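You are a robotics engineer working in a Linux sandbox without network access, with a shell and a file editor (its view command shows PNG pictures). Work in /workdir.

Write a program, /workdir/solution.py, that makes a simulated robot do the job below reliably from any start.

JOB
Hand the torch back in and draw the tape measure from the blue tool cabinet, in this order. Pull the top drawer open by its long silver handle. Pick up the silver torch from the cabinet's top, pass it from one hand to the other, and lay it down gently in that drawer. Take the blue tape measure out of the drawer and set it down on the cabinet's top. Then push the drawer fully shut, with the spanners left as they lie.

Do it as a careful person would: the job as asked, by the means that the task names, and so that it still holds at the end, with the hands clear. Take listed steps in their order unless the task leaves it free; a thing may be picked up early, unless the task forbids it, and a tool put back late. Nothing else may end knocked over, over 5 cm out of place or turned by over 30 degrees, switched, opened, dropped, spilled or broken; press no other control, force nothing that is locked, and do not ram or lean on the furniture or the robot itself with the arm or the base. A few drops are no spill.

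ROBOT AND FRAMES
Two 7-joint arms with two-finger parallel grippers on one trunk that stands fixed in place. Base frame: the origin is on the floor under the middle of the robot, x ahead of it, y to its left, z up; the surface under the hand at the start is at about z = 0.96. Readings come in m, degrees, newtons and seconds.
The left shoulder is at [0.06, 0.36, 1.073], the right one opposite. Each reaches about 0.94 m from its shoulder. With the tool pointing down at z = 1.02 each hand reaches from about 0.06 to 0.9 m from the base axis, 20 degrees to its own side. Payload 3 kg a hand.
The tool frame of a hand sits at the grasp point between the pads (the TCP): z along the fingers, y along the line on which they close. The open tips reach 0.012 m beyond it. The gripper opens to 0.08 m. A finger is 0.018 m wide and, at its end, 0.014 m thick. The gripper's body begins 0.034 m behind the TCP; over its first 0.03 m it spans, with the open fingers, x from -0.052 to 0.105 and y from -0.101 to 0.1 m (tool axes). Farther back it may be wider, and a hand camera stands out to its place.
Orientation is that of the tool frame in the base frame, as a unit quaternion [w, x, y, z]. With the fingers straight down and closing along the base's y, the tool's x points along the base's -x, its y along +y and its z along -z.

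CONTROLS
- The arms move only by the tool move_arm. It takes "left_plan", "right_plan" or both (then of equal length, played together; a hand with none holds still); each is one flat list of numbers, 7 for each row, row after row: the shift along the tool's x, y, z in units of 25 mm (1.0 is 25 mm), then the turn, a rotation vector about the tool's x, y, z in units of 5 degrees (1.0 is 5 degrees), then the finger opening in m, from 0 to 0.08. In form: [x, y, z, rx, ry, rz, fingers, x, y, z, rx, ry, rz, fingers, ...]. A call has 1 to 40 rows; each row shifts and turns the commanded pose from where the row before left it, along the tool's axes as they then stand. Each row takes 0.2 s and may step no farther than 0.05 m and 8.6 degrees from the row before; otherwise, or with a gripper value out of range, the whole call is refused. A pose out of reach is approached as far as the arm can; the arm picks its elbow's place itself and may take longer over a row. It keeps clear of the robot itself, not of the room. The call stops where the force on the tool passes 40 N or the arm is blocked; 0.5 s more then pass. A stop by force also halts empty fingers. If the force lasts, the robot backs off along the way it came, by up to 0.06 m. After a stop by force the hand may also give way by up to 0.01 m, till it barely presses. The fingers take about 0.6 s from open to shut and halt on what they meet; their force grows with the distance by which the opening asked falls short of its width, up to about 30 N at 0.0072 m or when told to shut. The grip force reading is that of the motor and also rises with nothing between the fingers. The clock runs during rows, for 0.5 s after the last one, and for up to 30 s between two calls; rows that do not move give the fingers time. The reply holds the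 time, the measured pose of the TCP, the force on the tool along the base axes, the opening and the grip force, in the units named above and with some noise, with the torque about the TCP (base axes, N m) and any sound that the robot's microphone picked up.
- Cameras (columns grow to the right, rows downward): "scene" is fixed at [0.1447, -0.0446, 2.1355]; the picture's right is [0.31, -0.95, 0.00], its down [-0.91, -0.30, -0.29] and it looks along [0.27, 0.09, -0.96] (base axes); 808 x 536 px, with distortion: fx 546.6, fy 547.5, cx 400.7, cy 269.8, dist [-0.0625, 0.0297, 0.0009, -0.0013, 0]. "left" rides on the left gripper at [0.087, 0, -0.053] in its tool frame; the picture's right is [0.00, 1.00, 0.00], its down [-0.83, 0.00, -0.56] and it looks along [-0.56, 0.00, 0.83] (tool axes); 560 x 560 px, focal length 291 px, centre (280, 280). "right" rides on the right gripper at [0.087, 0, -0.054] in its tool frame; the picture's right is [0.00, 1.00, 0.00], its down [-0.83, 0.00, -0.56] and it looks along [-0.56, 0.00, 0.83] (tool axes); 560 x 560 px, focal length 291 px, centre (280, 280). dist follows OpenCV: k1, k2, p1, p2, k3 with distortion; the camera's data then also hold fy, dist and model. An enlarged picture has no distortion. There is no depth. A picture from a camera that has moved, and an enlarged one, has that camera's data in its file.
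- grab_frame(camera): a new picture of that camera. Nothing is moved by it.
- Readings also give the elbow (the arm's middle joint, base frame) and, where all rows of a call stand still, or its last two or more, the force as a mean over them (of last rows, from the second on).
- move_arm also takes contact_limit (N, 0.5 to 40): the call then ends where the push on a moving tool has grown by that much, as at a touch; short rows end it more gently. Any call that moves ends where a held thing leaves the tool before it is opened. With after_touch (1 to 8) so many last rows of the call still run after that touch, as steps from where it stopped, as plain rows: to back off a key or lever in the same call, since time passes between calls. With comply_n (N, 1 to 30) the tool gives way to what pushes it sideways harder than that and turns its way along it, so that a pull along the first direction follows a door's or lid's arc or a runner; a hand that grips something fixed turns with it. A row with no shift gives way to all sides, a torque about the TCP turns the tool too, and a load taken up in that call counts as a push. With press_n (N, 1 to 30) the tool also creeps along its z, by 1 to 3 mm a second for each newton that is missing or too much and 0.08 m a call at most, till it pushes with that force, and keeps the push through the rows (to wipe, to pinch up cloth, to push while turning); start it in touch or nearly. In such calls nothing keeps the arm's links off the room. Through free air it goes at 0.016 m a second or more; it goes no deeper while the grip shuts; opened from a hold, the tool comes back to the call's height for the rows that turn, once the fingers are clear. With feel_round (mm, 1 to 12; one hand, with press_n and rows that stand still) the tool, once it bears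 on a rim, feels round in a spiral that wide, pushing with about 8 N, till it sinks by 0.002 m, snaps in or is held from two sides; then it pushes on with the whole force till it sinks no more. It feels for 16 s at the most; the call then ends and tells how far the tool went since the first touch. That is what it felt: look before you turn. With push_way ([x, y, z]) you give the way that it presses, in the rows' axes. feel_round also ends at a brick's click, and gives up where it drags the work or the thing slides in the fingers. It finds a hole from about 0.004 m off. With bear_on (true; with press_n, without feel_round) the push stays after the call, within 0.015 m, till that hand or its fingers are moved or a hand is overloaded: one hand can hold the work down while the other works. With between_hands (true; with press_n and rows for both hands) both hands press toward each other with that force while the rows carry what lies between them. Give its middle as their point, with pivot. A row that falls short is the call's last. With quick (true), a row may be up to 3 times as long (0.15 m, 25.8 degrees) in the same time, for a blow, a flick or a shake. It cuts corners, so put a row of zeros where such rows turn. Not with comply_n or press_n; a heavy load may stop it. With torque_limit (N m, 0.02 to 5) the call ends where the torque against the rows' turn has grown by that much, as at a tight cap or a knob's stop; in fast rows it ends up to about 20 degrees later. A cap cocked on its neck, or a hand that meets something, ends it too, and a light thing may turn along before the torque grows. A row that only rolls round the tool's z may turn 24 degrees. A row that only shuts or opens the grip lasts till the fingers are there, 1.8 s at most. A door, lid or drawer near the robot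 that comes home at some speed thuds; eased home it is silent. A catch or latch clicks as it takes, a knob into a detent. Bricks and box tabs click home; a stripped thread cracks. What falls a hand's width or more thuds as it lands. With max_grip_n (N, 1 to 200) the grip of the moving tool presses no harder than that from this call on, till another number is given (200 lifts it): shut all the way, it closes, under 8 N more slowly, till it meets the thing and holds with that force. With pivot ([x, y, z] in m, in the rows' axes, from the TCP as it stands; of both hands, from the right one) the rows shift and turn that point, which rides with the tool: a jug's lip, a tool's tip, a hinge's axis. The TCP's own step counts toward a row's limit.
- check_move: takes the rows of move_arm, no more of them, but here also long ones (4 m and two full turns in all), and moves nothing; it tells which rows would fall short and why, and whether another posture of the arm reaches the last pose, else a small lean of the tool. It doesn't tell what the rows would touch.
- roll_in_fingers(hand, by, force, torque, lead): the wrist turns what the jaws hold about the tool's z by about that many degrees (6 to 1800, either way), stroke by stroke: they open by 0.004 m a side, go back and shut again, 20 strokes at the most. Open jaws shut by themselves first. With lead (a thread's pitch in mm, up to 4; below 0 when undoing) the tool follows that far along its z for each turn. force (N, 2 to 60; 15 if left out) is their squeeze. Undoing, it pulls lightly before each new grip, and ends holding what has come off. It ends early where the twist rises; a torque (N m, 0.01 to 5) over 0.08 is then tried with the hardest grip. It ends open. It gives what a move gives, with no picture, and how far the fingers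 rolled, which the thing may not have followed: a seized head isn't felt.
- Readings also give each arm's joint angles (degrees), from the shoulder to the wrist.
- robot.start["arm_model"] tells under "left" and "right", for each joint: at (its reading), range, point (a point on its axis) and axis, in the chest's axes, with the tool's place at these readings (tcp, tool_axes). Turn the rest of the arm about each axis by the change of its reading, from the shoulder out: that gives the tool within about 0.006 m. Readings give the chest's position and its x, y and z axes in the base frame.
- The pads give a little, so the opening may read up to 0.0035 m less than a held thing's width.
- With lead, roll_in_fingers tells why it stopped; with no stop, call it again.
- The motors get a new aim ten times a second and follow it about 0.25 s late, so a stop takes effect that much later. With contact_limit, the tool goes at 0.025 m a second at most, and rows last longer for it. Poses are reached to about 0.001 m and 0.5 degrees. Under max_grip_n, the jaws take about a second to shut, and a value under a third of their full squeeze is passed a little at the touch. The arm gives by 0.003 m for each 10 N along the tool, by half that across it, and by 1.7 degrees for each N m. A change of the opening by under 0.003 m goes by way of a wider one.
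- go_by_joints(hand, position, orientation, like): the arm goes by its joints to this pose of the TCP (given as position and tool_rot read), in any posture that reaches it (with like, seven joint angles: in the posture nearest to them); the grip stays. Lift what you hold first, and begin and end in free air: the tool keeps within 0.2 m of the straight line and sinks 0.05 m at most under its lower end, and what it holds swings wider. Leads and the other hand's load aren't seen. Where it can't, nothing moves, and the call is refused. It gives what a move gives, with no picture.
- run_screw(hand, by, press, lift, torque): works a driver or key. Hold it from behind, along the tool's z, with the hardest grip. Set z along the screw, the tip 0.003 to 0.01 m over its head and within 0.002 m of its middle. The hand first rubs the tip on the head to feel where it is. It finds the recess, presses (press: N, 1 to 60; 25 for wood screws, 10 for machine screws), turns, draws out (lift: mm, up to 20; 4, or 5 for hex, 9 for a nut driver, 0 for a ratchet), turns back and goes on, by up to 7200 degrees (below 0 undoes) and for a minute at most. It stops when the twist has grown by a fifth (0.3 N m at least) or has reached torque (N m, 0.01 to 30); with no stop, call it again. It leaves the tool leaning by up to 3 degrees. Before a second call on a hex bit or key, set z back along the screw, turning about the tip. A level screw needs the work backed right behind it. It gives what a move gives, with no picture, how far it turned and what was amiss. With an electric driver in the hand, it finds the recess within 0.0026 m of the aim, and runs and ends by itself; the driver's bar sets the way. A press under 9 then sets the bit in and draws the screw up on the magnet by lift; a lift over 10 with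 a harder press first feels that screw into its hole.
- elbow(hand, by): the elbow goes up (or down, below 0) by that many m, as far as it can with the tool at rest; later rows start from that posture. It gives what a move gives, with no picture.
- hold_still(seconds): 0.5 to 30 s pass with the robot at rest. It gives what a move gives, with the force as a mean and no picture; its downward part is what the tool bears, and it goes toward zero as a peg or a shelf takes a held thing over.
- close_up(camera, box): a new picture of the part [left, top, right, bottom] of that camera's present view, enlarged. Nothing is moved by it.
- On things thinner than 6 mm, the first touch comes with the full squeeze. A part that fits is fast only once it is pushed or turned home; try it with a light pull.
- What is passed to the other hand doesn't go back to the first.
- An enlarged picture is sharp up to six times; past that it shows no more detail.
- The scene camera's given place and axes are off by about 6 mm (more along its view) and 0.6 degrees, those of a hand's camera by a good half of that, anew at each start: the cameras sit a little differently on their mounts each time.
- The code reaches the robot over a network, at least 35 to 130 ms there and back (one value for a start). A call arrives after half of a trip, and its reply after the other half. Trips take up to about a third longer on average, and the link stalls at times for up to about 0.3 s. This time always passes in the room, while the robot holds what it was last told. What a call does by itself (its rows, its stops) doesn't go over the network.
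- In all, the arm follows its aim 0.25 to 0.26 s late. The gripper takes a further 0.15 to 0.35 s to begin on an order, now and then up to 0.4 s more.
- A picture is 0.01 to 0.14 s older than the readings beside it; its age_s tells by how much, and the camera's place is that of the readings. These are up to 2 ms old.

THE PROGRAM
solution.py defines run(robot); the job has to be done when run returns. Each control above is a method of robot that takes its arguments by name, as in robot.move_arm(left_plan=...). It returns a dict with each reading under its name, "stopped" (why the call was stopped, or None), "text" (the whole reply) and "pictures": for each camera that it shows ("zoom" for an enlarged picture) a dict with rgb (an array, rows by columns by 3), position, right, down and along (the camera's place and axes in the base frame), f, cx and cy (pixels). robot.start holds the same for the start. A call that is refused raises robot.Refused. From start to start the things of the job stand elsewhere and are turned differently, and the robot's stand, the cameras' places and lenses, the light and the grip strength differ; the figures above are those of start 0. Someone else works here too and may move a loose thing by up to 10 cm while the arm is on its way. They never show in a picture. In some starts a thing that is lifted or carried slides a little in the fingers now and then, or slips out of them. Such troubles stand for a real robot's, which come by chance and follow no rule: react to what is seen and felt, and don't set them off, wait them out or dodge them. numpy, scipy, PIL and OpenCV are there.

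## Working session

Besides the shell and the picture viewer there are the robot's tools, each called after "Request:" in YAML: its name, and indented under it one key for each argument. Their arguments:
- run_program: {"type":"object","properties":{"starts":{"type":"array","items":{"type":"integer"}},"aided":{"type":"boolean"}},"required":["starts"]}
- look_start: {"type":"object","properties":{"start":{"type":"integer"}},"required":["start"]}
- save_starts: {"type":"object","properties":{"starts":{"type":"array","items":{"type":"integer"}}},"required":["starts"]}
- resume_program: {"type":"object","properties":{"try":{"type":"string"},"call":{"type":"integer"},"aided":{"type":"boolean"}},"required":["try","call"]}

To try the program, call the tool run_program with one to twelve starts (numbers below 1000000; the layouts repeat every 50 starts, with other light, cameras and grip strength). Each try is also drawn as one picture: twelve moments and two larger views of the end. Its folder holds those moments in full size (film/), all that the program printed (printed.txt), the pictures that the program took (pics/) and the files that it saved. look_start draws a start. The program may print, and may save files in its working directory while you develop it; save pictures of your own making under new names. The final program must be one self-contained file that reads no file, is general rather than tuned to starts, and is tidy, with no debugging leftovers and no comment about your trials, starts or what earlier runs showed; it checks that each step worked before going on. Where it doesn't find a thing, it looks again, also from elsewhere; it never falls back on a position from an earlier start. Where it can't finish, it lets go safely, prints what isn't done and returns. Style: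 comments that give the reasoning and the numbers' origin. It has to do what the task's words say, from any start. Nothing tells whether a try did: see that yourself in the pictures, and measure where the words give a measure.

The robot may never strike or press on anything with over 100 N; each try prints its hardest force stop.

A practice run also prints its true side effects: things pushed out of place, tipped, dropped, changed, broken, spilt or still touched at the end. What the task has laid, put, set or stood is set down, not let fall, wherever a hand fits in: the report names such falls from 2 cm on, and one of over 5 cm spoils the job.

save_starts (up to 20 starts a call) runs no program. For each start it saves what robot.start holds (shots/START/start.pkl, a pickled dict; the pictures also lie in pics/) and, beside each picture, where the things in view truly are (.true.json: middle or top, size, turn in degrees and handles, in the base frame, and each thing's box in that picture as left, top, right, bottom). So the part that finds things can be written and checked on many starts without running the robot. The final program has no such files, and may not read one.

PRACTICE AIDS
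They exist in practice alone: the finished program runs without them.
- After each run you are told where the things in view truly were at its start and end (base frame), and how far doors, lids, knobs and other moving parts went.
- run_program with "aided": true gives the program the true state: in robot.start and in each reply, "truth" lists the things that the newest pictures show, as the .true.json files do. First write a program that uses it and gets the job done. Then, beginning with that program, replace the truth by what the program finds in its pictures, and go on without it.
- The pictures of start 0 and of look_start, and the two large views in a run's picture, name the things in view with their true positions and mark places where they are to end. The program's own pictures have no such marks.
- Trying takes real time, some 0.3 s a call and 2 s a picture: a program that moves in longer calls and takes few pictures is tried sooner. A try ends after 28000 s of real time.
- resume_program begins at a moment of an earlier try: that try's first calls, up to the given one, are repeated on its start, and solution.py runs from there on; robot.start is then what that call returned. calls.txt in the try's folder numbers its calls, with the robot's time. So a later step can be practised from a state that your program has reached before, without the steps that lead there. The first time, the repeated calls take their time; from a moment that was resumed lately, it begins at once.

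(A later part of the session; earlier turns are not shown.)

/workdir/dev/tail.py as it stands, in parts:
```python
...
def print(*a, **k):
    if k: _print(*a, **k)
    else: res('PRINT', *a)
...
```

```bash
cd /workdir; cat dev/src/p2_vision.py
```

```text
# ---------------------------------------------------------------- pictures

class View:
    """One picture with its camera.  Readings are NaN where it shows nothing of a point."""

    def __init__(self, picture, frame, mount=(0, 0, 0)):
        """frame takes base axes to the working ones; mount corrects the camera's place."""
        self.lens = picture
        axes = np.column_stack([picture["right"], picture["down"], picture["along"]])
        self.axes = frame[:3, :3] @ axes
        self.eye = placed(frame, [picture["position"]])[0] + self.axes @ mount
        self.screens = []
        red, green, blue = cv2.split(cv2.GaussianBlur(picture["rgb"].astype(np.float32), (0, 0), 0.8))
        # Logarithms and ratios do not change with the lighting; the added constants
        # keep the grain of dark pixels from counting as contrast or colour.
        warm = np.maximum(red, green)
        self.layers = {"light": np.log((red + green + blue) / 3 + 10),
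                       "blue": (blue - warm) / (blue + warm + 20),
                       "brass": (np.minimum(red, green) - blue) / (blue + warm + 20)}

    def reframe(self, spot):
        step = np.linalg.inv(flat_pose(spot, 0))
        self.axes, self.eye = step[:3, :3] @ self.axes, placed(step, [self.eye])[0]

    def project(self, points):
        """Pixel columns and rows, counted from the picture's corner, and depths."""
        x, y, depth = np.moveaxis((points - self.eye) @ self.axes, -1, 0)
        depth = np.maximum(depth, 1e-3)
        x, y = np.clip(x / depth, -2, 2), np.clip(y / depth, -2, 2)
        if "dist" in self.lens:
            k1, k2, p1, p2, k3 = self.lens["dist"]
            r2 = x * x + y * y
            gain = 1 + r2 * (k1 + r2 * (k2 + r2 * k3))
            x, y = (x * gain + 2 * p1 * x * y + p2 * (r2 + 2 * x * x),
                    y * gain + 2 * p2 * x * y + p1 * (r2 + 2 * y * y))
        return (self.lens["cx"] + self.lens["f"] * x,
                self.lens["cy"] + self.lens.get("fy", self.lens["f"]) * y, depth)

    def blank(self, balls):
        """Take what these balls (x, y, z, radius) cover out of the picture."""
        covered = np.zeros(self.layers["light"].shape, np.uint8)
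        for column, row, depth, radius in zip(*self.project(balls[:, :3]), balls[:, 3]):
            if depth > 2 * radius:
                size = 1.2 * (radius + 0.002) * self.lens["f"] / depth
                cv2.circle(covered, (int(column), int(row)), int(size), 1, -1)
        for layer in self.layers.values():
            layer[covered > 0] = np.nan

    def read(self, layer, points):
        column, row, _ = self.project(points)
        column = np.where(self.screened(points), -9, column)
        maps = [(m - 0.5).astype(np.float32).reshape(-1, m.shape[-1]) for m in (column, row)]
        values = cv2.remap(self.layers[layer], *maps, cv2.INTER_LINEAR, borderValue=np.nan)
        return values.reshape(column.shape)

    def screened(self, points):
        """Which points in the drawer lie behind a screen: a level sheet (u from, u to, z)."""
        hidden = np.zeros(points.shape[:-1], bool)
        for near, far, z in self.screens:
            share = (z - points[..., 2]) / (self.eye[2] - points[..., 2] + 1e-9)
            u = points[..., 0] + share * (self.eye[0] - points[..., 0])
            hidden |= (share > 0) & (share < 1) & (u > near) & (u < far)
        return hidden & (points[..., 2] < RAIL_Z)

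    def step(self, layer, inside, outside, scale):
        """How much higher the layer is inside than outside, from -1 to 1.

        Saturating at scale makes a long faint edge count for more than one glint.
        """
        return np.tanh((self.read(layer, inside) - self.read(layer, outside)) / scale)


def agreement(votes):
    """The mean of the votes (places x points, one array a view) that could be read.

    Half of one view's points are added as abstentions where fewer than all of them
    were seen, so that a glimpse of a thing never scores as high as the whole of it.
    """
    full = votes[0].shape[-1]
    votes = np.concatenate(votes, -1)
    seen = np.isfinite(votes).sum(-1)
    return np.nansum(votes, -1) / np.maximum(seen, (seen + full) / 2)


def camera_mount(picture, tool, opening):
    """How far a hand's camera sits off its given place, along the camera's axes.

    The border between each dark pad and its white finger is always in view at a
    known place.  Its three corners in the tool's frame are from the gripper's shape.
    """
    view = View(picture, np.linalg.inv(tool))
    corners = np.array([[0.009, 0.0095, 0.0085], [0.009, 0.0095, -0.0046], [-0.009, 0.0083, -0.0054]])
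    share = np.linspace(0.1, 0.9, 8)[:, None]
    border = np.vstack([a + share * (b - a) for a, b in zip(corners, corners[1:])]) + [0, opening / 2, 0]
    to_white = np.repeat([[0, 1, 0], [0, 0.5, -0.87]], len(share), axis=0)

    def finger_score(mounts, side):
        points, across = border * [1, side, 1] - (mounts @ view.axes.T)[:, None], to_white * [1, side, 1]
        return agreement([view.step("light", points + gap * across, points - gap * across, 1.0)
                          for gap in (0.0005, 0.0015)])

    def score(mounts):
        # One finger alone fits all along its line of sight, so the worse of the two counts.
        return np.minimum(finger_score(mounts, 1), finger_score(mounts, -1))

    # The mounts are off by some 2 mm across the view and 4 mm along it; the grid covers five times that.
    sideways, along = np.arange(-0.012, 0.0121, 0.001), np.arange(-0.02, 0.0201, 0.001)
    mount, quality = best_fits(score, lattice(sideways, sideways, along), [0.001] * 3, tries=3)[0]
    return mount if quality > 0.3 else np.zeros(3)


def rim_score(views, spots, gap):
    """How well a blue rim runs round a grey mat for cabinets at these spots (x, y, heading)."""
    share = np.linspace(-0.95, 0.95, 14)
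    edge = np.vstack([triples(side, share, 0) for side in (-1, 1)] + [triples(share, side, 0) for side in (-1, 1)])
    outward = np.trunc(edge)
    edge = edge * [DEPTH / 2 - RIM_WIDTH, HALF_WIDTH - RIM_WIDTH, 0] + [DEPTH / 2, 0, 0]
    poses = flat_pose(spots, 0)
    points, outward = placed(poses, edge), outward @ np.swapaxes(poses[:, :3, :3], 1, 2)
    votes = []
    for view in views:
        # Where the rim's inner wall faces the camera, the blue begins down at the mat.
        points[..., 2] = np.where(((view.eye - points) * outward).sum(-1) < 0, MAT_Z, RIM_Z)
        votes.append(view.step("blue", points + gap * outward, points - gap * outward, 0.1))
    return votes


def find_cabinet(views):
    """The cabinet's spot, to some 15 mm, from views in base axes; None if it isn't seen."""
    for view in views:
        # Thicken the rim to the grid's step, or the grid would miss it.
        size = int(0.012 * view.lens["f"] / (view.eye[2] - MAT_Z)) | 1
        view.layers["blue"] = cv2.dilate(view.layers["blue"], np.ones((size, size), np.uint8))

    def score(spots):
        return sum(np.nansum(votes, -1) for votes in rim_score(views, spots, 0.012))

    # Anywhere in reach, with its front turned more or less to the robot.
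    grid = lattice(np.arange(0.2, 0.9, 0.015), np.arange(-0.7, 0.7, 0.015), np.arange(-60, 61, 3))
    grid = grid[np.abs(grid[:, 2] - heading(grid)) < 40]
    spot, votes = best_fits(score, grid, [0.012, 0.012, 2.5], tries=8)[0]
    return spot if votes > 20 else None


def refine_cabinet(views):
    """The spot of the cabinet near the views' origin, and the quality of the fit."""
    grid = lattice(np.arange(-0.04, 0.041, 0.005), np.arange(-0.04, 0.041, 0.005), np.arange(-4, 4.1, 1))
    spot, _ = best_fits(lambda s: agreement(rim_score(views, s, 0.005)), grid, [0.004, 0.004, 0.8], tries=3)[0]
    spot, cost = search(lambda s: -agreement(rim_score(views, s, 0.002)), spot, [0.002, 0.002, 0.4])
    return spot, -cost


def lying_torch(spots, level):
    """It rests on the rims of its head and its tail, which raises the head by 3 degrees."""
    return flat_pose(spots, level + 0.019) @ turn(y=-3)


def torch_score(views, poses, gap=0.003):
    """How well the outline of a torch at these poses has bright metal in it and less outside."""
    stations = np.linspace(-0.078, 0.078, 12)
    radius = np.interp(stations, TORCH_STATIONS, TORCH_RADII)[:, None]
    middle = placed(poses, triples(stations, 0, 0))
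    # Both ends are rounded, so the side stops a little short of the full length.
    ends = placed(poses, triples([-0.0805, 0.0815], 0, 0))
    end_radius = np.array([[TORCH_RADII[0]], [TORCH_RADII[-1]]])
    axis = poses[:, None, :3, 0]
    votes = []
    for view in views:
        side = unit(np.cross(axis, middle - view.eye))
        parts = []
        for across in (side, -side):
            outside = middle + (radius + gap) * across
            parts += [view.step("light", middle + (radius - gap) * across, outside, 0.4),
                      view.step("light", middle + 0.25 * radius * across, outside, 0.4)]
        # Each round end shows as an ellipse, whose outer half belongs to the outline.
        sight = unit(ends - view.eye)
        side = unit(np.cross(axis, sight))
        outward = unit(np.cross(sight, side)) * [[-1], [1]]
        bulge = np.cross(side, axis)
        bulge *= np.sign((bulge * outward).sum(-1, keepdims=True))
        # But the tail's face mirrors the dark ground, so there the brightness ends at the nearer half.
        bulge[:, 0] *= -np.sign((bulge[:, 0] * sight[:, 0]).sum(-1, keepdims=True))
        for sideways in (-0.6, -0.2, 0.2, 0.6):
            edge = ends + end_radius * (sideways * side + np.sqrt(1 - sideways ** 2) * bulge)
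            parts.append(view.step("light", edge - gap * outward, edge + gap * outward, 0.4))
        votes.append(np.concatenate(parts, -1))
    return agreement(votes)


def find_torch(views, area, level):
    """Pose and quality of the best torch lying at this level in area = (u from, u to, v from, v to)."""
    grid = lattice(np.arange(area[0], area[1], 0.012), np.arange(area[2], area[3], 0.012), np.arange(0, 360, 15))
    fits = best_fits(lambda s: torch_score(views, lying_torch(s, level), 0.007), grid, [0.008, 0.008, 8], tries=4)
    # Both ends look much alike at first, so each fit is also tried the other way round.
    seeds = [spot + [0, 0, flip] for spot, _ in fits for flip in (0, 180)]
    spot, cost = min((search(lambda s: -torch_score(views, lying_torch(s, level)), seed, [0.005, 0.005, 4])
                      for seed in seeds), key=lambda fit: fit[1])
    return lying_torch(spot, level), -cost


def find_oil_can(views):
    """Pose (x along the spout) and quality of the blue can with its brass spout."""
    def body_score(spots):
        axis = triples(spots[:, :1], spots[:, 1:2], MAT_Z + np.linspace(0.01, 0.065, 6))
        votes = []
        for view in views:
            side = unit(np.cross([0, 0, 1], axis - view.eye))
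            votes += [np.concatenate([view.step("blue", axis + r * side, axis + np.sign(r) * 0.047 * side, 0.15)
                                      for r in (-0.032, -0.01, 0.01, 0.032)], -1)]
        return agreement(votes)

    def spout_score(spots):
        spout = placed(flat_pose(spots, MAT_Z), triples(
            [0, 0, 0.01, 0.02, 0.03, 0.045, 0.06, 0.075, 0.09, 0.105], 0,
            [0.105, 0.12, 0.155, 0.165, 0.172, 0.178, 0.181, 0.183, 0.183, 0.183]))
        return agreement([np.tanh(view.read("brass", spout) / 0.15) for view in views])

    grid = lattice(np.arange(0.04, DEPTH - 0.04, 0.008), np.arange(0.04 - HALF_WIDTH, HALF_WIDTH - 0.04, 0.008))
    body, quality = best_fits(body_score, grid, [0.006, 0.006], tries=3)[0]
    near = np.arange(-0.008, 0.009, 0.004)
    spot, _ = best_fits(spout_score, lattice(body[0] + near, body[1] + near, np.arange(0, 360, 3)),
                        [0.003, 0.003, 3], tries=2)[0]
    return flat_pose(spot, MAT_Z), quality


def find_jug(views):
    """Pose and quality of the clear jug, which shows by the faint bright rings of its rim and foot."""
    angle = np.radians(np.arange(0, 360, 10))
    ring = triples(np.cos(angle), np.sin(angle), 0)

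    def score(spots):
        votes = []
        for view in views:
            parts = []
            for radius, height in ((0.0585, 0.143), (0.045, 0.002)):
                on = triples(spots[:, :1], spots[:, 1:], MAT_Z + height) + radius * ring
                # It has to be darker to both sides, or any bright thing's edge would pass for a ring.
                parts.append(np.minimum(*(view.step("light", on, on + gap * ring, 0.05) for gap in (-0.012, 0.012))))
            votes.append(np.concatenate(parts, -1))
        return agreement(votes)

    grid = lattice(np.arange(0.05, DEPTH - 0.05, 0.003), np.arange(0.05 - HALF_WIDTH, HALF_WIDTH - 0.05, 0.003))
    spot, quality = best_fits(score, grid, [0.003, 0.003], tries=3)[0]
    return shift(*spot, MAT_Z), quality


def find_spanners(views, area):
    """Poses of the spanners in the drawer: thin bright bars with dark floor round them."""
    # Pairs of points on and off it: to either side of the shank, and beyond the jaws at both ends.
    shank, jaws = lattice(np.linspace(-0.06, 0.06, 9), [-1, 1], [0]), lattice([-1, 1], [-1, 1], [0])
    inside = np.vstack([shank * [1, 0, 0], jaws * [0.072, 0.008, 0]])
    outside = np.vstack([shank * [1, 0.012, 0], jaws * [0.097, 0, 0]])

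    def score(spots):
        poses = flat_pose(spots, FLOOR_Z + SPANNER_HALF[2])
        return agreement([view.step("light", placed(poses, inside), placed(poses, outside), 0.4) for view in views])

    grid = lattice(np.arange(area[0], area[1], 0.02), np.arange(area[2], area[3], 0.007), np.arange(-90, 90, 6))
    across = grid[np.abs(grid[:, 2]) > 45]
    grid = np.vstack([grid, across + [0.007, 0, 0], across + [0.014, 0, 0]])
    spanners = []
    for spot, quality in best_fits(score, grid, [0.015, 0.006, 4], tries=10):
        pose = flat_pose(spot, FLOOR_Z + SPANNER_HALF[2])
        if quality > 0.55 and all(abs((np.linalg.inv(known) @ pose)[1, 3]) > 0.025 for known in spanners):
            spanners.append(pose)
    return spanners


def tape_surface():
    """The tape measure's skin in patches 0.004 square, and points on its edges.

    A patch is a point, a normal as long as its share of that square, and whether it is blue.
    """
    corners = np.array(TAPE_OUTLINE + TAPE_OUTLINE[:1])
    run = np.r_[0, np.cumsum(np.linalg.norm(np.diff(corners, axis=0), axis=1))]
    x, z = (np.interp(np.arange(0, run[-1], 0.004), run, each) for each in corners.T)
    outline = triples(x, 0, z)
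    normals = unit(np.cross([0, -1, 0], np.roll(outline, 1, 0) - np.roll(outline, -1, 0)))
    patches, edges = [], []
    for k, (point, normal) in enumerate(zip(outline, normals)):
        for y in np.arange(-0.014, 0.015, 0.004):
            lock = np.hypot(point[0] - 0.02, point[2] - 0.027) < 0.009 and abs(y) < 0.008
            patches.append([*(point + 0.003 * lock * normal + [0, y, 0]), *normal, lock])
        if k % 2:
            edges += [[*(point + [0, side * 0.0155, 0]), *(np.cos(a) * normal + [0, side * np.sin(a), 0])]
                      for side in (-1, 1) for a in (0.1, 0.55, 1.0, 1.45)]
    for side in (-1, 1):
        # Each face has a raised blue disc, with a steel clip on one and a black label on the other.
        half_x, half_z = (0.012, 0.024) if side > 0 else (0.02, 0.012)
        for x, z in lattice(*[np.arange(-0.030, 0.031, 0.004)] * 2):
            disc = np.hypot(x, z) < 0.027
            if z < 0 or np.hypot(x, z) < 0.032:
                patches.append([x - 0.002, side * (0.018 if disc else 0.016), z, 0, side, 0,
                                disc and (abs(x) > half_x or abs(z) > half_z)])
        # From the edge only the discs' rims show, and only till the case hides them.
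        for angle in np.radians(np.arange(0, 360, 9)):
            x, z = np.cos(angle), np.sin(angle)
            patches.append([0.026 * x - 0.002, side * 0.018, 0.026 * z, 0.6 * x, 0.8 * side, 0.6 * z, True])
    return np.array(patches), np.array(edges)


TAPE_PATCHES, TAPE_EDGES = tape_surface()
# The lock, and the foot of each disc.
TAPE_BLUE_PARTS = [(0.022, 0, 0.029), (-0.002, -0.018, -0.019), (-0.002, 0.018, -0.019)]
# How it comes to rest: on its foot, on either face, or on either end, tipped 10 degrees towards its round top.
TAPE_RESTS = [shift(z=TAPE_HALF[2])] + [shift(z=TAPE_HALF[1]) @ turn(x=roll) for roll in (90, -90)]
TAPE_RESTS += [shift(z=0.034) @ turn(y=pitch) for pitch in (100, -100)]


def tape_score(views, poses, every=1):
    """How well the blue and the dark outline of a tape measure at these poses fit, summed over the views."""
    patches, edges = TAPE_PATCHES[::every], TAPE_EDGES[::every]
    to_world = np.swapaxes(poses[:, :3, :3], 1, 2)
    points, normals = placed(poses, patches[:, :3]), patches[:, 3:6] @ to_world
    rims, outward = placed(poses, edges[:, :3]), edges[:, 3:] @ to_world
    total = 0
    for view in views:
        area = every * np.maximum(0, (normals * unit(view.eye - points)).sum(-1))
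        blue = np.clip(view.read("blue", points) / 0.08 - 0.4, 0, 1)
        match = np.nansum(area * np.where(patches[:, 6], 2 * blue - 1, -blue), -1)
        # A face seen square on has some 100 blue patches, the edge a third of that.  Dividing by
        # the root of the number, as in a correlation, keeps the two comparable.
        total += match / np.sqrt(100 * (area * patches[:, 6] * np.isfinite(blue)).sum(-1) + 500)
        grazing = np.exp(-((outward * unit(view.eye - rims)).sum(-1) / 0.2) ** 2)
        darker = view.step("light", rims + 0.002 * outward, rims - 0.002 * outward, 0.25)
        total += 0.5 * np.nansum(grazing * darker, -1) / grazing.sum(-1)
    return total


def find_tape(views, area, level):
    """Pose and quality of the best tape measure resting at this level in the area."""
    places = lattice(np.arange(area[0], area[1], 0.004), np.arange(area[2], area[3], 0.004))
    around = 0.035 * turn(z=np.arange(0, 360, 45))[:, :3, 0]
    fits = []
    # On an end it looks much as on its foot, but only a fall leaves it so; those fits count for less.
    for rest, tries, weight in zip(TAPE_RESTS, (5, 2, 2, 2, 2), (1, 1, 1, 0.75, 0.75)):
        def score(spots, every=1):
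            return tape_score(views, flat_pose(spots, level) @ rest, every)

        # Only those poses are tried that put a blue part of it on a small blue spot of a picture.
        grid = []
        for part in placed(shift(z=level) @ rest, TAPE_BLUE_PARTS):
            blue = [view.read("blue", triples(*places.T, part[2])[:, None] + np.vstack([0 * around[0], around])) > 0.08
                    for view in views]
            likely = sum(each[:, 0] * (8 - each[:, 1:].sum(1)) for each in blue) + RANDOM.random(len(places))
            for yaw in range(0, 360, 15):
                chosen = places[np.argsort(-likely)[:60]] - placed(turn(z=yaw), [part])[0, :2]
                grid.append(triples(*chosen.T, yaw))
        for spot, _ in best_fits(lambda spots: score(spots, 7), np.vstack(grid), [0.005, 0.005, 10], tries):
            spot, cost = search(lambda spots: -score(spots), spot, [0.003, 0.003, 6], rounds=8, count=40)
            fits.append((flat_pose(spot, level) @ rest, -cost * weight))
    return max(fits, key=lambda fit: fit[1])
```

```bash
cd /workdir; python3 -c "
import random; r=random.SystemRandom(); s=[r.randrange(100000,1000000) for _ in range(12)]; print(s,[x%50 for x in s])"; md5sum solution.py
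```

```text
[859320, 757422, 778524, 887098, 261880, 425748, 530720, 408438, 512746, 710299, 997815, 913307] [20, 22, 24, 48, 30, 48, 20, 38, 46, 49, 15, 7]
ba27ae7248b2d53cbaf8eeeea54c542f  solution.py
```

Request:
run_program:
  starts: [859320,757422,778524,887098,261880,425748,530720,408438,512746,710299,997815,913307]

```text
start 859320: the program ran to its end; ended at 245 s after 125 calls; force stops 0; side effects: none; picture: runs/053_start859320/film.png
truly, at the start (base frame, m): top tool cabinet drawer middle [0.621, -0.04, 0.872], slid to 0.0 (shut 0.0, open 0.375); torch middle [0.603, 0.101, 0.982], turned 46.0 degrees; tool cabinet top top [0.72, -0.04, 0.96], turned -90.0 degrees; oil can middle [0.62, -0.19, 1.053], turned -80.0 degrees; measuring jug middle [0.85, -0.28, 1.032], turned -60.0 degrees
truly, at the end (base frame, m): top tool cabinet drawer middle [0.621, -0.04, 0.872], slid to 0.0 (shut 0.0, open 0.375); torch middle [0.675, 0.065, 0.872], turned 10.0 degrees; tape measure middle [0.678, -0.023, 0.993], turned -145.0 degrees; tool cabinet top top [0.72, -0.04, 0.96], turned -90.0 degrees; polisher switch middle [0.515, -0.72, 0.933], turned to 0.0 degrees (shut 0.0, open 90.0)
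truly, parts that move: top tool cabinet drawer slides from 0 (shut) to 375 (open) mm: 0 at the start, 0 to 309.4 on the way, 0 at the end; vice screw bar turns from 0 (shut) to 200 (open) degrees: 0 at the start, 0 to 0 on the way, 0 at the end; polisher switch turns from 0 (shut) to 90 (open) degrees: 0 at the start, 0 to 0 on the way, 0 at the end

start 757422: the program ran to its end; ended at 260 s after 120 calls; force stops 0; side effects: none; picture: runs/053_start757422/film.png
truly, at the start (base frame, m): top tool cabinet drawer middle [0.621, -0.04, 0.872], slid to 0.0 (shut 0.0, open 0.375); torch middle [0.796, 0.055, 0.982], turned -119.0 degrees; tool cabinet top top [0.72, -0.04, 0.96], turned -90.0 degrees; oil can middle [0.671, -0.23, 1.053], turned -80.0 degrees; measuring jug middle [0.85, -0.28, 1.032], turned -60.0 degrees
truly, at the end (base frame, m): top tool cabinet drawer middle [0.621, -0.04, 0.872], slid to -0.0 (shut 0.0, open 0.375); torch middle [0.627, 0.051, 0.872], turned -179.0 degrees; tape measure middle [0.675, -0.042, 0.993], turned 64.0 degrees; tool cabinet top top [0.72, -0.04, 0.96], turned -90.0 degrees; polisher switch middle [0.515, -0.72, 0.933], turned to 0.0 degrees (shut 0.0, open 90.0)
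truly, parts that move: top tool cabinet drawer slides from 0 (shut) to 375 (open) mm: 0 at the start, 0 to 307.9 on the way, -0 at the end; polisher switch turns from 0 (shut) to 90 (open) degrees: 0 at the start, 0 to 0 on the way, 0 at the end; second tool cabinet drawer slides from 0 (shut) to 375 (open) mm: 0 at the start, 0 to 0 on the way, 0 at the end; third tool cabinet drawer slides from 0 (shut) to 375 (open) mm: 0 at the start, 0 to 0 on the way, 0 at the end; fourth tool cabinet drawer slides from 0 (shut) to 375 (open) mm: 0 at the start, 0 to 0 on the way, 0 at the end; vice jaw slides from 0 (shut) to 80 (open) mm: 0 at the start, 0 to 0 on the way, 0 at the end

start 778524: the program ran to its end; ended at 265 s after 131 calls; force stops 0; side effects: none; picture: runs/053_start778524/film.png
truly, at the start (base frame, m): top tool cabinet drawer middle [0.621, -0.04, 0.872], slid to 0.0 (shut 0.0, open 0.375); torch middle [0.689, 0.064, 0.982], turned 33.0 degrees; tool cabinet top top [0.72, -0.04, 0.96], turned -90.0 degrees; oil can middle [0.62, -0.297, 1.053], turned -80.0 degrees; measuring jug middle [0.85, -0.28, 1.032], turned -60.0 degrees
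truly, at the end (base frame, m): top tool cabinet drawer middle [0.621, -0.04, 0.872], slid to -0.0 (shut 0.0, open 0.375); torch middle [0.688, -0.137, 0.871], turned 162.0 degrees; tape measure middle [0.677, -0.043, 0.993], turned 86.0 degrees; tool cabinet top top [0.72, -0.04, 0.96], turned -90.0 degrees; polisher switch middle [0.515, -0.72, 0.933], turned to 0.0 degrees (shut 0.0, open 90.0)
truly, parts that move: top tool cabinet drawer slides from 0 (shut) to 375 (open) mm: 0 at the start, 0 to 307 on the way, -0 at the end; polisher switch turns from 0 (shut) to 90 (open) degrees: 0 at the start, 0 to 0 on the way, 0 at the end; vice screw bar turns from 0 (shut) to 200 (open) degrees: 0 at the start, 0 to 0 on the way, 0 at the end; vice jaw slides from 0 (shut) to 80 (open) mm: 0 at the start, 0 to 0 on the way, 0 at the end

start 887098: the program ran to its end; ended at 109 s after 60 calls; force stops 0; side effects: none; picture: runs/053_start887098/film.png
truly, at the start (base frame, m): top tool cabinet drawer middle [0.503, 0.447, 0.872], slid to 0.0 (shut 0.0, open 0.375); torch middle [0.525, 0.728, 0.982], turned -103.0 degrees; tool cabinet top top [0.573, 0.516, 0.96], turned -45.0 degrees; oil can middle [0.614, 0.333, 1.053], turned -35.0 degrees
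truly, at the end (base frame, m): top tool cabinet drawer middle [0.423, 0.367, 0.872], slid to 0.1121 (shut 0.0, open 0.375); torch middle [0.525, 0.728, 0.982], turned -103.0 degrees; tool cabinet top top [0.573, 0.516, 0.96], turned -45.0 degrees
truly, parts that move: top tool cabinet drawer slides from 0 (shut) to 375 (open) mm: 0 at the start, 0 to 112.1 on the way, 112.1 at the end; second tool cabinet drawer slides from 0 (shut) to 375 (open) mm: 0 at the start, 0 to 0 on the way, 0 at the end; third tool cabinet drawer slides from 0 (shut) to 375 (open) mm: 0 at the start, 0 to 0 on the way, 0 at the end; fourth tool cabinet drawer slides from 0 (shut) to 375 (open) mm: 0 at the start, 0 to 0 on the way, 0 at the end
Stopped: the drawer has room to come out only 0.11 m, too little to lay the torch in.  Not done: pass the torch on and lay it in the drawer; set the tape measure on the top; shut the drawer.

start 261880: the program ran to its end; ended at 282 s after 141 calls; force stops 0; side effects: none; picture: runs/053_start261880/film.png
truly, at the start (base frame, m): top tool cabinet drawer middle [0.517, -0.22, 0.872], slid to 0.0 (shut 0.0, open 0.375); torch middle [0.824, -0.123, 0.982], turned -23.0 degrees; tool cabinet top top [0.587, -0.29, 0.96], turned -135.0 degrees; oil can middle [0.429, -0.401, 1.053], turned -125.0 degrees; measuring jug middle [0.509, -0.552, 1.032], turned -105.0 degrees
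truly, at the end (base frame, m): top tool cabinet drawer middle [0.517, -0.22, 0.872], slid to 0.0 (shut 0.0, open 0.375); torch middle [0.578, -0.164, 0.874], turned 142.0 degrees; tape measure middle [0.554, -0.261, 0.993], turned -88.0 degrees; tool cabinet top top [0.587, -0.29, 0.96], turned -135.0 degrees; measuring jug middle [0.509, -0.552, 1.032], turned -105.0 degrees; oil can middle [0.429, -0.401, 1.053], turned -125.0 degrees
truly, parts that move: top tool cabinet drawer slides from 0 (shut) to 375 (open) mm: 0 at the start, 0 to 368.6 on the way, 0 at the end; second tool cabinet drawer slides from 0 (shut) to 375 (open) mm: 0 at the start, 0 to 0 on the way, 0 at the end; third tool cabinet drawer slides from 0 (shut) to 375 (open) mm: 0 at the start, 0 to 0 on the way, 0 at the end; fourth tool cabinet drawer slides from 0 (shut) to 375 (open) mm: 0 at the start, 0 to 0 on the way, 0 at the end; vice jaw slides from 0 (shut) to 80 (open) mm: 0 at the start, 0 to 0 on the way, 0 at the end; vice screw bar turns from 0 (shut) to 200 (open) degrees: 0 at the start, 0 to 0 on the way, 0 at the end

start 425748: the program ran to its end; ended at 83 s after 49 calls; force stops 0; side effects: none; picture: runs/053_start425748/film.png
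truly, at the start (base frame, m): top tool cabinet drawer middle [0.503, 0.446, 0.872], slid to 0.0 (shut 0.0, open 0.375); torch middle [0.525, 0.728, 0.982], turned -103.0 degrees; tool cabinet top top [0.573, 0.516, 0.96], turned -45.0 degrees; oil can middle [0.614, 0.333, 1.053], turned -35.0 degrees
truly, at the end (base frame, m): top tool cabinet drawer middle [0.423, 0.366, 0.872], slid to 0.113 (shut 0.0, open 0.375); torch middle [0.525, 0.728, 0.982], turned -103.0 degrees; tool cabinet top top [0.573, 0.516, 0.96], turned -45.0 degrees
truly, parts that move: top tool cabinet drawer slides from 0 (shut) to 375 (open) mm: 0 at the start, 0 to 113 on the way, 113 at the end; second tool cabinet drawer slides from 0 (shut) to 375 (open) mm: 0 at the start, 0 to 0 on the way, 0 at the end; third tool cabinet drawer slides from 0 (shut) to 375 (open) mm: 0 at the start, 0 to 0 on the way, 0 at the end; fourth tool cabinet drawer slides from 0 (shut) to 375 (open) mm: 0 at the start, 0 to 0 on the way, 0 at the end
Stopped: the drawer has room to come out only 0.11 m, too little to lay the torch in.  Not done: pass the torch on and lay it in the drawer; set the tape measure on the top; shut the drawer.

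start 530720: the program ran to its end; ended at 258 s after 124 calls; force stops 0; side effects: none; picture: runs/053_start530720/film.png
truly, at the start (base frame, m): top tool cabinet drawer middle [0.621, -0.04, 0.872], slid to 0.0 (shut 0.0, open 0.375); torch middle [0.603, 0.101, 0.982], turned 46.0 degrees; tool cabinet top top [0.72, -0.04, 0.96], turned -90.0 degrees; oil can middle [0.62, -0.19, 1.053], turned -80.0 degrees; measuring jug middle [0.85, -0.28, 1.032], turned -60.0 degrees
truly, at the end (base frame, m): top tool cabinet drawer middle [0.621, -0.04, 0.872], slid to -0.0 (shut 0.0, open 0.375); torch middle [0.679, 0.061, 0.872], turned 10.0 degrees; tape measure middle [0.677, -0.023, 0.993], turned -145.0 degrees; tool cabinet top top [0.72, -0.04, 0.96], turned -90.0 degrees; polisher switch middle [0.515, -0.72, 0.933], turned to 0.0 degrees (shut 0.0, open 90.0)
truly, parts that move: top tool cabinet drawer slides from 0 (shut) to 375 (open) mm: 0 at the start, 0 to 307.9 on the way, -0 at the end; polisher switch turns from 0 (shut) to 90 (open) degrees: 0 at the start, 0 to 0 on the way, 0 at the end; vice screw bar turns from 0 (shut) to 200 (open) degrees: 0 at the start, 0 to 0 on the way, 0 at the end

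start 408438: the program ran to its end; ended at 337 s after 167 calls; force stops 0; side effects: none; picture: runs/053_start408438/film.png
truly, at the start (base frame, m): top tool cabinet drawer middle [0.621, 0.06, 0.872], slid to 0.0 (shut 0.0, open 0.375); torch middle [0.766, 0.142, 0.982], turned -46.0 degrees; tool cabinet top top [0.72, 0.06, 0.96], turned -90.0 degrees; oil can middle [0.62, -0.185, 1.053], turned -80.0 degrees; measuring jug middle [0.85, -0.18, 1.032], turned -60.0 degrees
truly, at the end (base frame, m): top tool cabinet drawer middle [0.621, 0.06, 0.872], slid to -0.0 (shut 0.0, open 0.375); torch middle [0.683, -0.041, 0.871], turned 162.0 degrees; tape measure middle [0.671, 0.059, 0.993], turned 20.0 degrees; tool cabinet top top [0.72, 0.06, 0.96], turned -90.0 degrees; polisher switch middle [0.515, -0.62, 0.933], turned to 0.0 degrees (shut 0.0, open 90.0)
truly, parts that move: top tool cabinet drawer slides from 0 (shut) to 375 (open) mm: 0 at the start, 0 to 304.9 on the way, -0 at the end; polisher switch turns from 0 (shut) to 90 (open) degrees: 0 at the start, 0 to 0 on the way, 0 at the end
Looking again: the tape slipped out of the right hand.

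start 512746: the program ran to its end; ended at 253 s after 124 calls; force stops 0; side effects: none; picture: runs/053_start512746/film.png
truly, at the start (base frame, m): top tool cabinet drawer middle [0.671, -0.04, 0.872], slid to 0.0 (shut 0.0, open 0.375); torch middle [0.651, 0.207, 0.982], turned 111.0 degrees; tool cabinet top top [0.77, -0.04, 0.96], turned -90.0 degrees; oil can middle [0.67, -0.171, 1.053], turned -80.0 degrees; measuring jug middle [0.9, -0.28, 1.032], turned -60.0 degrees
truly, at the end (base frame, m): top tool cabinet drawer middle [0.671, -0.04, 0.872], slid to -0.0 (shut 0.0, open 0.375); torch middle [0.693, 0.046, 0.872], turned -176.0 degrees; tape measure middle [0.72, -0.014, 0.993], turned -145.0 degrees; tool cabinet top top [0.77, -0.04, 0.96], turned -90.0 degrees; polisher switch middle [0.565, -0.72, 0.933], turned to 0.0 degrees (shut 0.0, open 90.0)
truly, parts that move: top tool cabinet drawer slides from 0 (shut) to 375 (open) mm: 0 at the start, 0 to 360.9 on the way, -0 at the end; polisher switch turns from 0 (shut) to 90 (open) degrees: 0 at the start, 0 to 0 on the way, 0 at the end; second tool cabinet drawer slides from 0 (shut) to 375 (open) mm: 0 at the start, 0 to 0 on the way, 0 at the end; third tool cabinet drawer slides from 0 (shut) to 375 (open) mm: 0 at the start, 0 to 0 on the way, 0 at the end; fourth tool cabinet drawer slides from 0 (shut) to 375 (open) mm: 0 at the start, 0 to 0 on the way, 0 at the end; vice screw bar turns from 0 (shut) to 200 (open) degrees: 0 at the start, 0 to 0 on the way, 0 at the end; vice jaw slides from 0 (shut) to 80 (open) mm: 0 at the start, 0 to 0 on the way, 0 at the end

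start 710299: the program ran to its end; ended at 480 s after 201 calls; force stops 0; side effects: none; picture: runs/053_start710299/film.png
truly, at the start (base frame, m): top tool cabinet drawer middle [0.671, 0.01, 0.872], slid to 0.0 (shut 0.0, open 0.375); torch middle [0.868, 0.133, 0.982], turned 72.0 degrees; tool cabinet top top [0.77, 0.01, 0.96], turned -90.0 degrees; oil can middle [0.727, -0.18, 1.053], turned -80.0 degrees; measuring jug middle [0.9, -0.23, 1.032], turned -60.0 degrees
truly, at the end (base frame, m): top tool cabinet drawer middle [0.671, 0.01, 0.872], slid to -0.0 (shut 0.0, open 0.375); torch middle [0.675, 0.107, 0.87], turned -178.0 degrees; tape measure middle [0.723, 0.024, 0.993], turned -113.0 degrees; tool cabinet top top [0.77, 0.01, 0.96], turned -90.0 degrees; polisher switch middle [0.565, -0.67, 0.933], turned to 0.0 degrees (shut 0.0, open 90.0)
truly, parts that move: top tool cabinet drawer slides from 0 (shut) to 375 (open) mm: 0 at the start, 0 to 367.7 on the way, -0 at the end; polisher switch turns from 0 (shut) to 90 (open) degrees: 0 at the start, 0 to 0 on the way, 0 at the end; vice screw bar turns from 0 (shut) to 200 (open) degrees: 0 at the start, 0 to 0 on the way, 0 at the end; vice jaw slides from 0 (shut) to 80 (open) mm: 0 at the start, 0 to 0 on the way, 0 at the end
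Looking again: the tape slipped out of the left hand.
Looking again: the tape slipped out of the left hand.

start 997815: the program ran to its end; ended at 251 s after 123 calls; force stops 0; side effects: none; picture: runs/053_start997815/film.png
truly, at the start (base frame, m): top tool cabinet drawer middle [0.621, -0.04, 0.872], slid to 0.0 (shut 0.0, open 0.375); torch middle [0.873, 0.17, 0.982], turned 115.0 degrees; tool cabinet top top [0.72, -0.04, 0.96], turned -90.0 degrees; oil can middle [0.67, -0.23, 1.053], turned -80.0 degrees; measuring jug middle [0.85, -0.28, 1.032], turned -60.0 degrees
truly, at the end (base frame, m): top tool cabinet drawer middle [0.621, -0.04, 0.872], slid to -0.0 (shut 0.0, open 0.375); torch middle [0.625, 0.045, 0.872], turned -175.0 degrees; tape measure middle [0.672, -0.035, 0.993], turned 67.0 degrees; tool cabinet top top [0.72, -0.04, 0.96], turned -90.0 degrees; polisher switch middle [0.515, -0.72, 0.933], turned to 0.0 degrees (shut 0.0, open 90.0)
truly, parts that move: top tool cabinet drawer slides from 0 (shut) to 375 (open) mm: 0 at the start, 0 to 307.3 on the way, -0 at the end; vice screw bar turns from 0 (shut) to 200 (open) degrees: 0 at the start, 0 to 0 on the way, 0 at the end; vice jaw slides from 0 (shut) to 80 (open) mm: 0 at the start, 0 to 0 on the way, 0 at the end; polisher switch turns from 0 (shut) to 90 (open) degrees: 0 at the start, 0 to 0 on the way, 0 at the end

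start 913307: the program ran to its end; ended at 317 s after 156 calls; force stops 0; side effects: none; picture: runs/053_start913307/film.png
truly, at the start (base frame, m): top tool cabinet drawer middle [0.621, 0.01, 0.872], slid to 0.0 (shut 0.0, open 0.375); torch middle [0.767, 0.26, 0.982], turned -28.0 degrees; tool cabinet top top [0.72, 0.01, 0.96], turned -90.0 degrees; oil can middle [0.62, -0.114, 1.053], turned -80.0 degrees; measuring jug middle [0.85, -0.23, 1.032], turned -60.0 degrees
truly, at the end (base frame, m): top tool cabinet drawer middle [0.621, 0.01, 0.872], slid to 0.0 (shut 0.0, open 0.375); torch middle [0.695, 0.108, 0.869], turned -175.0 degrees; tape measure middle [0.671, 0.044, 0.993], turned -63.0 degrees; tool cabinet top top [0.72, 0.01, 0.96], turned -90.0 degrees; polisher switch middle [0.515, -0.67, 0.933], turned to 0.0 degrees (shut 0.0, open 90.0)
truly, parts that move: top tool cabinet drawer slides from 0 (shut) to 375 (open) mm: 0 at the start, 0 to 330.1 on the way, 0 at the end; polisher switch turns from 0 (shut) to 90 (open) degrees: 0 at the start, 0 to 0 on the way, 0 at the end; vice screw bar turns from 0 (shut) to 200 (open) degrees: 0 at the start, 0 to 0 on the way, 0 at the end; vice jaw slides from 0 (shut) to 80 (open) mm: 0 at the start, 0 to 0 on the way, 0 at the end; polisher mop turns from 0 (shut) to 360 (open) degrees: 0 at the start, 0 to 0 on the way, 0 at the end
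Looking again: the torch slipped out of the right hand.
```

View /workdir/runs/053_start887098/film.png

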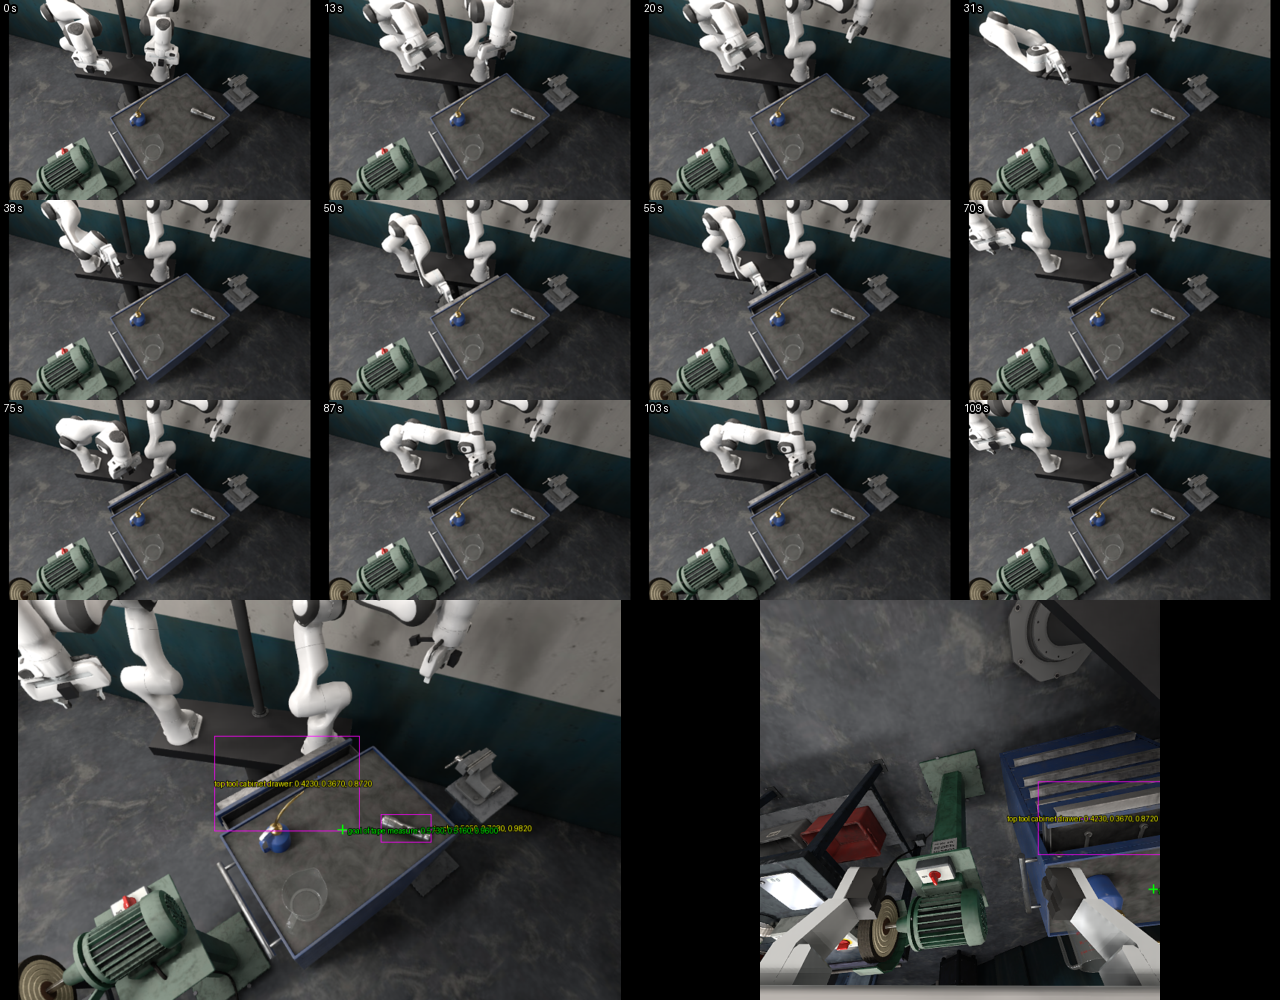

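```bash
cd /workdir; ls -d runs/*start{14,48,64,98,114,148} 2>/dev/null; for d in runs/*; do n=${d##*start}; l=$((n%50)); if [ $l = 14 ] || [ $l = 48 ]; then echo $d $l; head -2 $d/res.txt 2>/dev/null| cut -c1-150; fi; done
```

```text
runs/007_start14
runs/010_start48
runs/011_start14
runs/011_start48
runs/029_start14
runs/029_start48
runs/038_start64
runs/038_start98
runs/007_start14 14
runs/010_start48 48
runs/011_start14 14
open 0.224 depth 0.148 rel 0.151 lat -0.205 yaw -70
runs/011_start48 48
open 0.138 depth -0.037 rel -0.120 lat 0.082 yaw -42
runs/029_start14 14
open 0.201 tape true depth 0.173 lat -0.205 yaw -70 err None spanners 3
PRINT Stopped: the tape was not found.  Not done: set the tape measure on the top; shut the drawer.
runs/029_start48 48
open 0.113 tape true depth -0.015 lat 0.083 yaw 138 err [-6. -1.] spanners 0
PRINT the torch slipped out of the left hand; looking for it
runs/038_start64 14
open 0.200 tape true depth 0.174 lat -0.205 yaw -70 err [-8. 17.] spanners 3
PRINT Stopped: the tape measure could not be got out and on to the top.  Not done: set the tape measure on the top; shut the drawer.
runs/038_start98 48
open 0.117 tape true depth -0.022 lat 0.079 yaw 138 err [-3.  2.] spanners 3
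PRINT Stopped: the drawer has room to come out only 0.12 m, too little to lay the torch in.  Not done: pass the torch on and lay it in the drawer; set
runs/053_start425748 48
runs/053_start887098 48
```

View /workdir/runs/053_start710299/film.png

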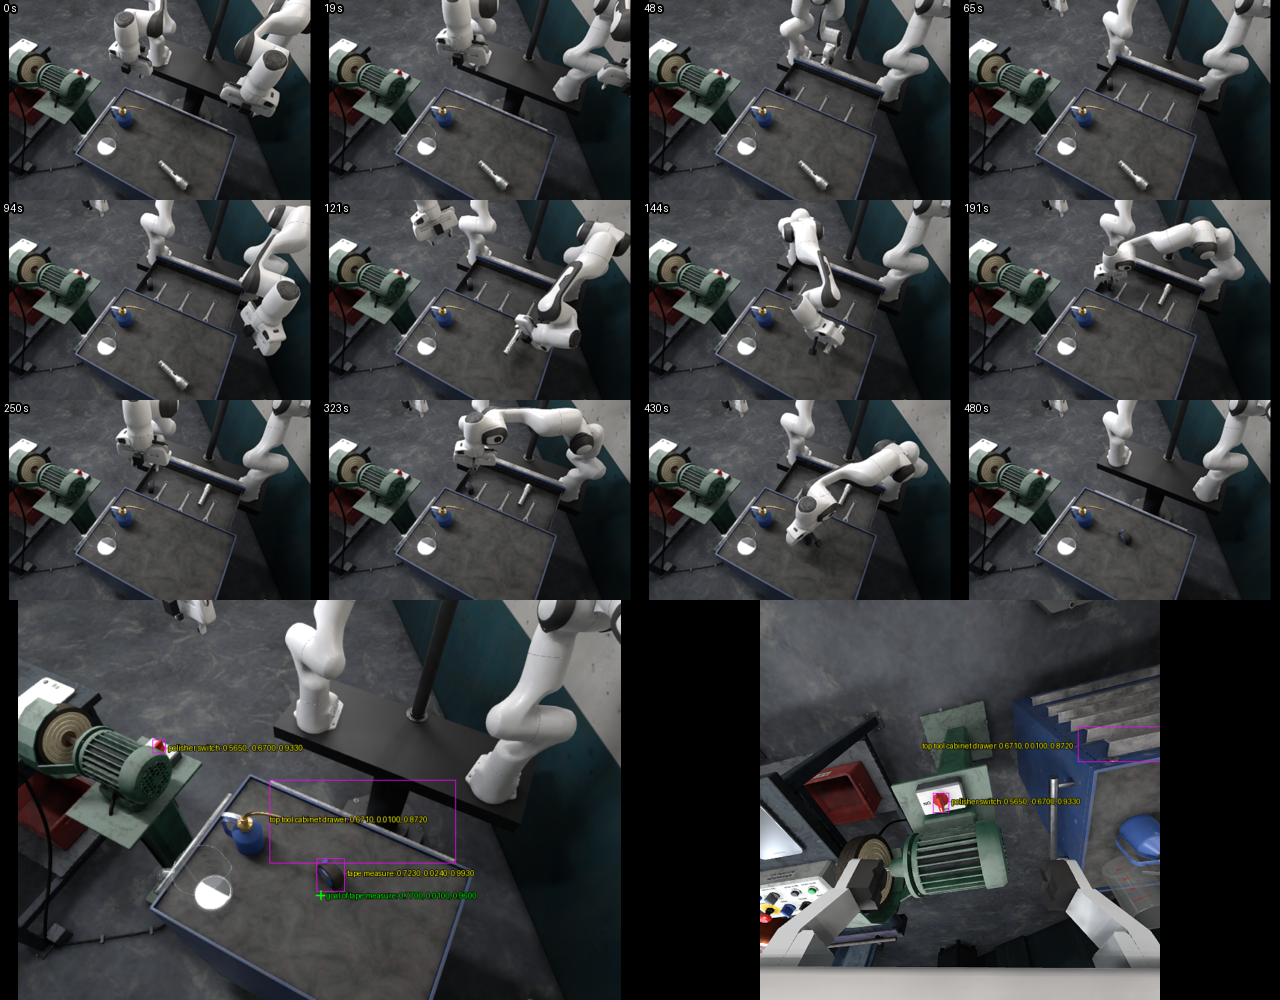

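```bash
cd /workdir; python3 -c "
import random; r=random.SystemRandom(); s=[r.randrange(100000,1000000) for _ in range(12)]; print(s,[x%50 for x in s])"; md5sum solution.py; head -5 runs/053_start710299/calls.txt | cut -c1-200; grep -n -i -E "thud|click|sound" runs/053_*/calls.txt | head -5 | cut -c1-200
```

```text
[493243, 400682, 130088, 536550, 547925, 133883, 527166, 464092, 540725, 912535, 781739, 566666] [43, 32, 38, 0, 25, 33, 16, 42, 25, 35, 39, 16]
ba27ae7248b2d53cbaf8eeeea54c542f  solution.py
1 5.9 s move_arm
2 6.9 s move_arm
3 7.0 s check_move
4 9.2 s move_arm
5 9.3 s grab_frame
```

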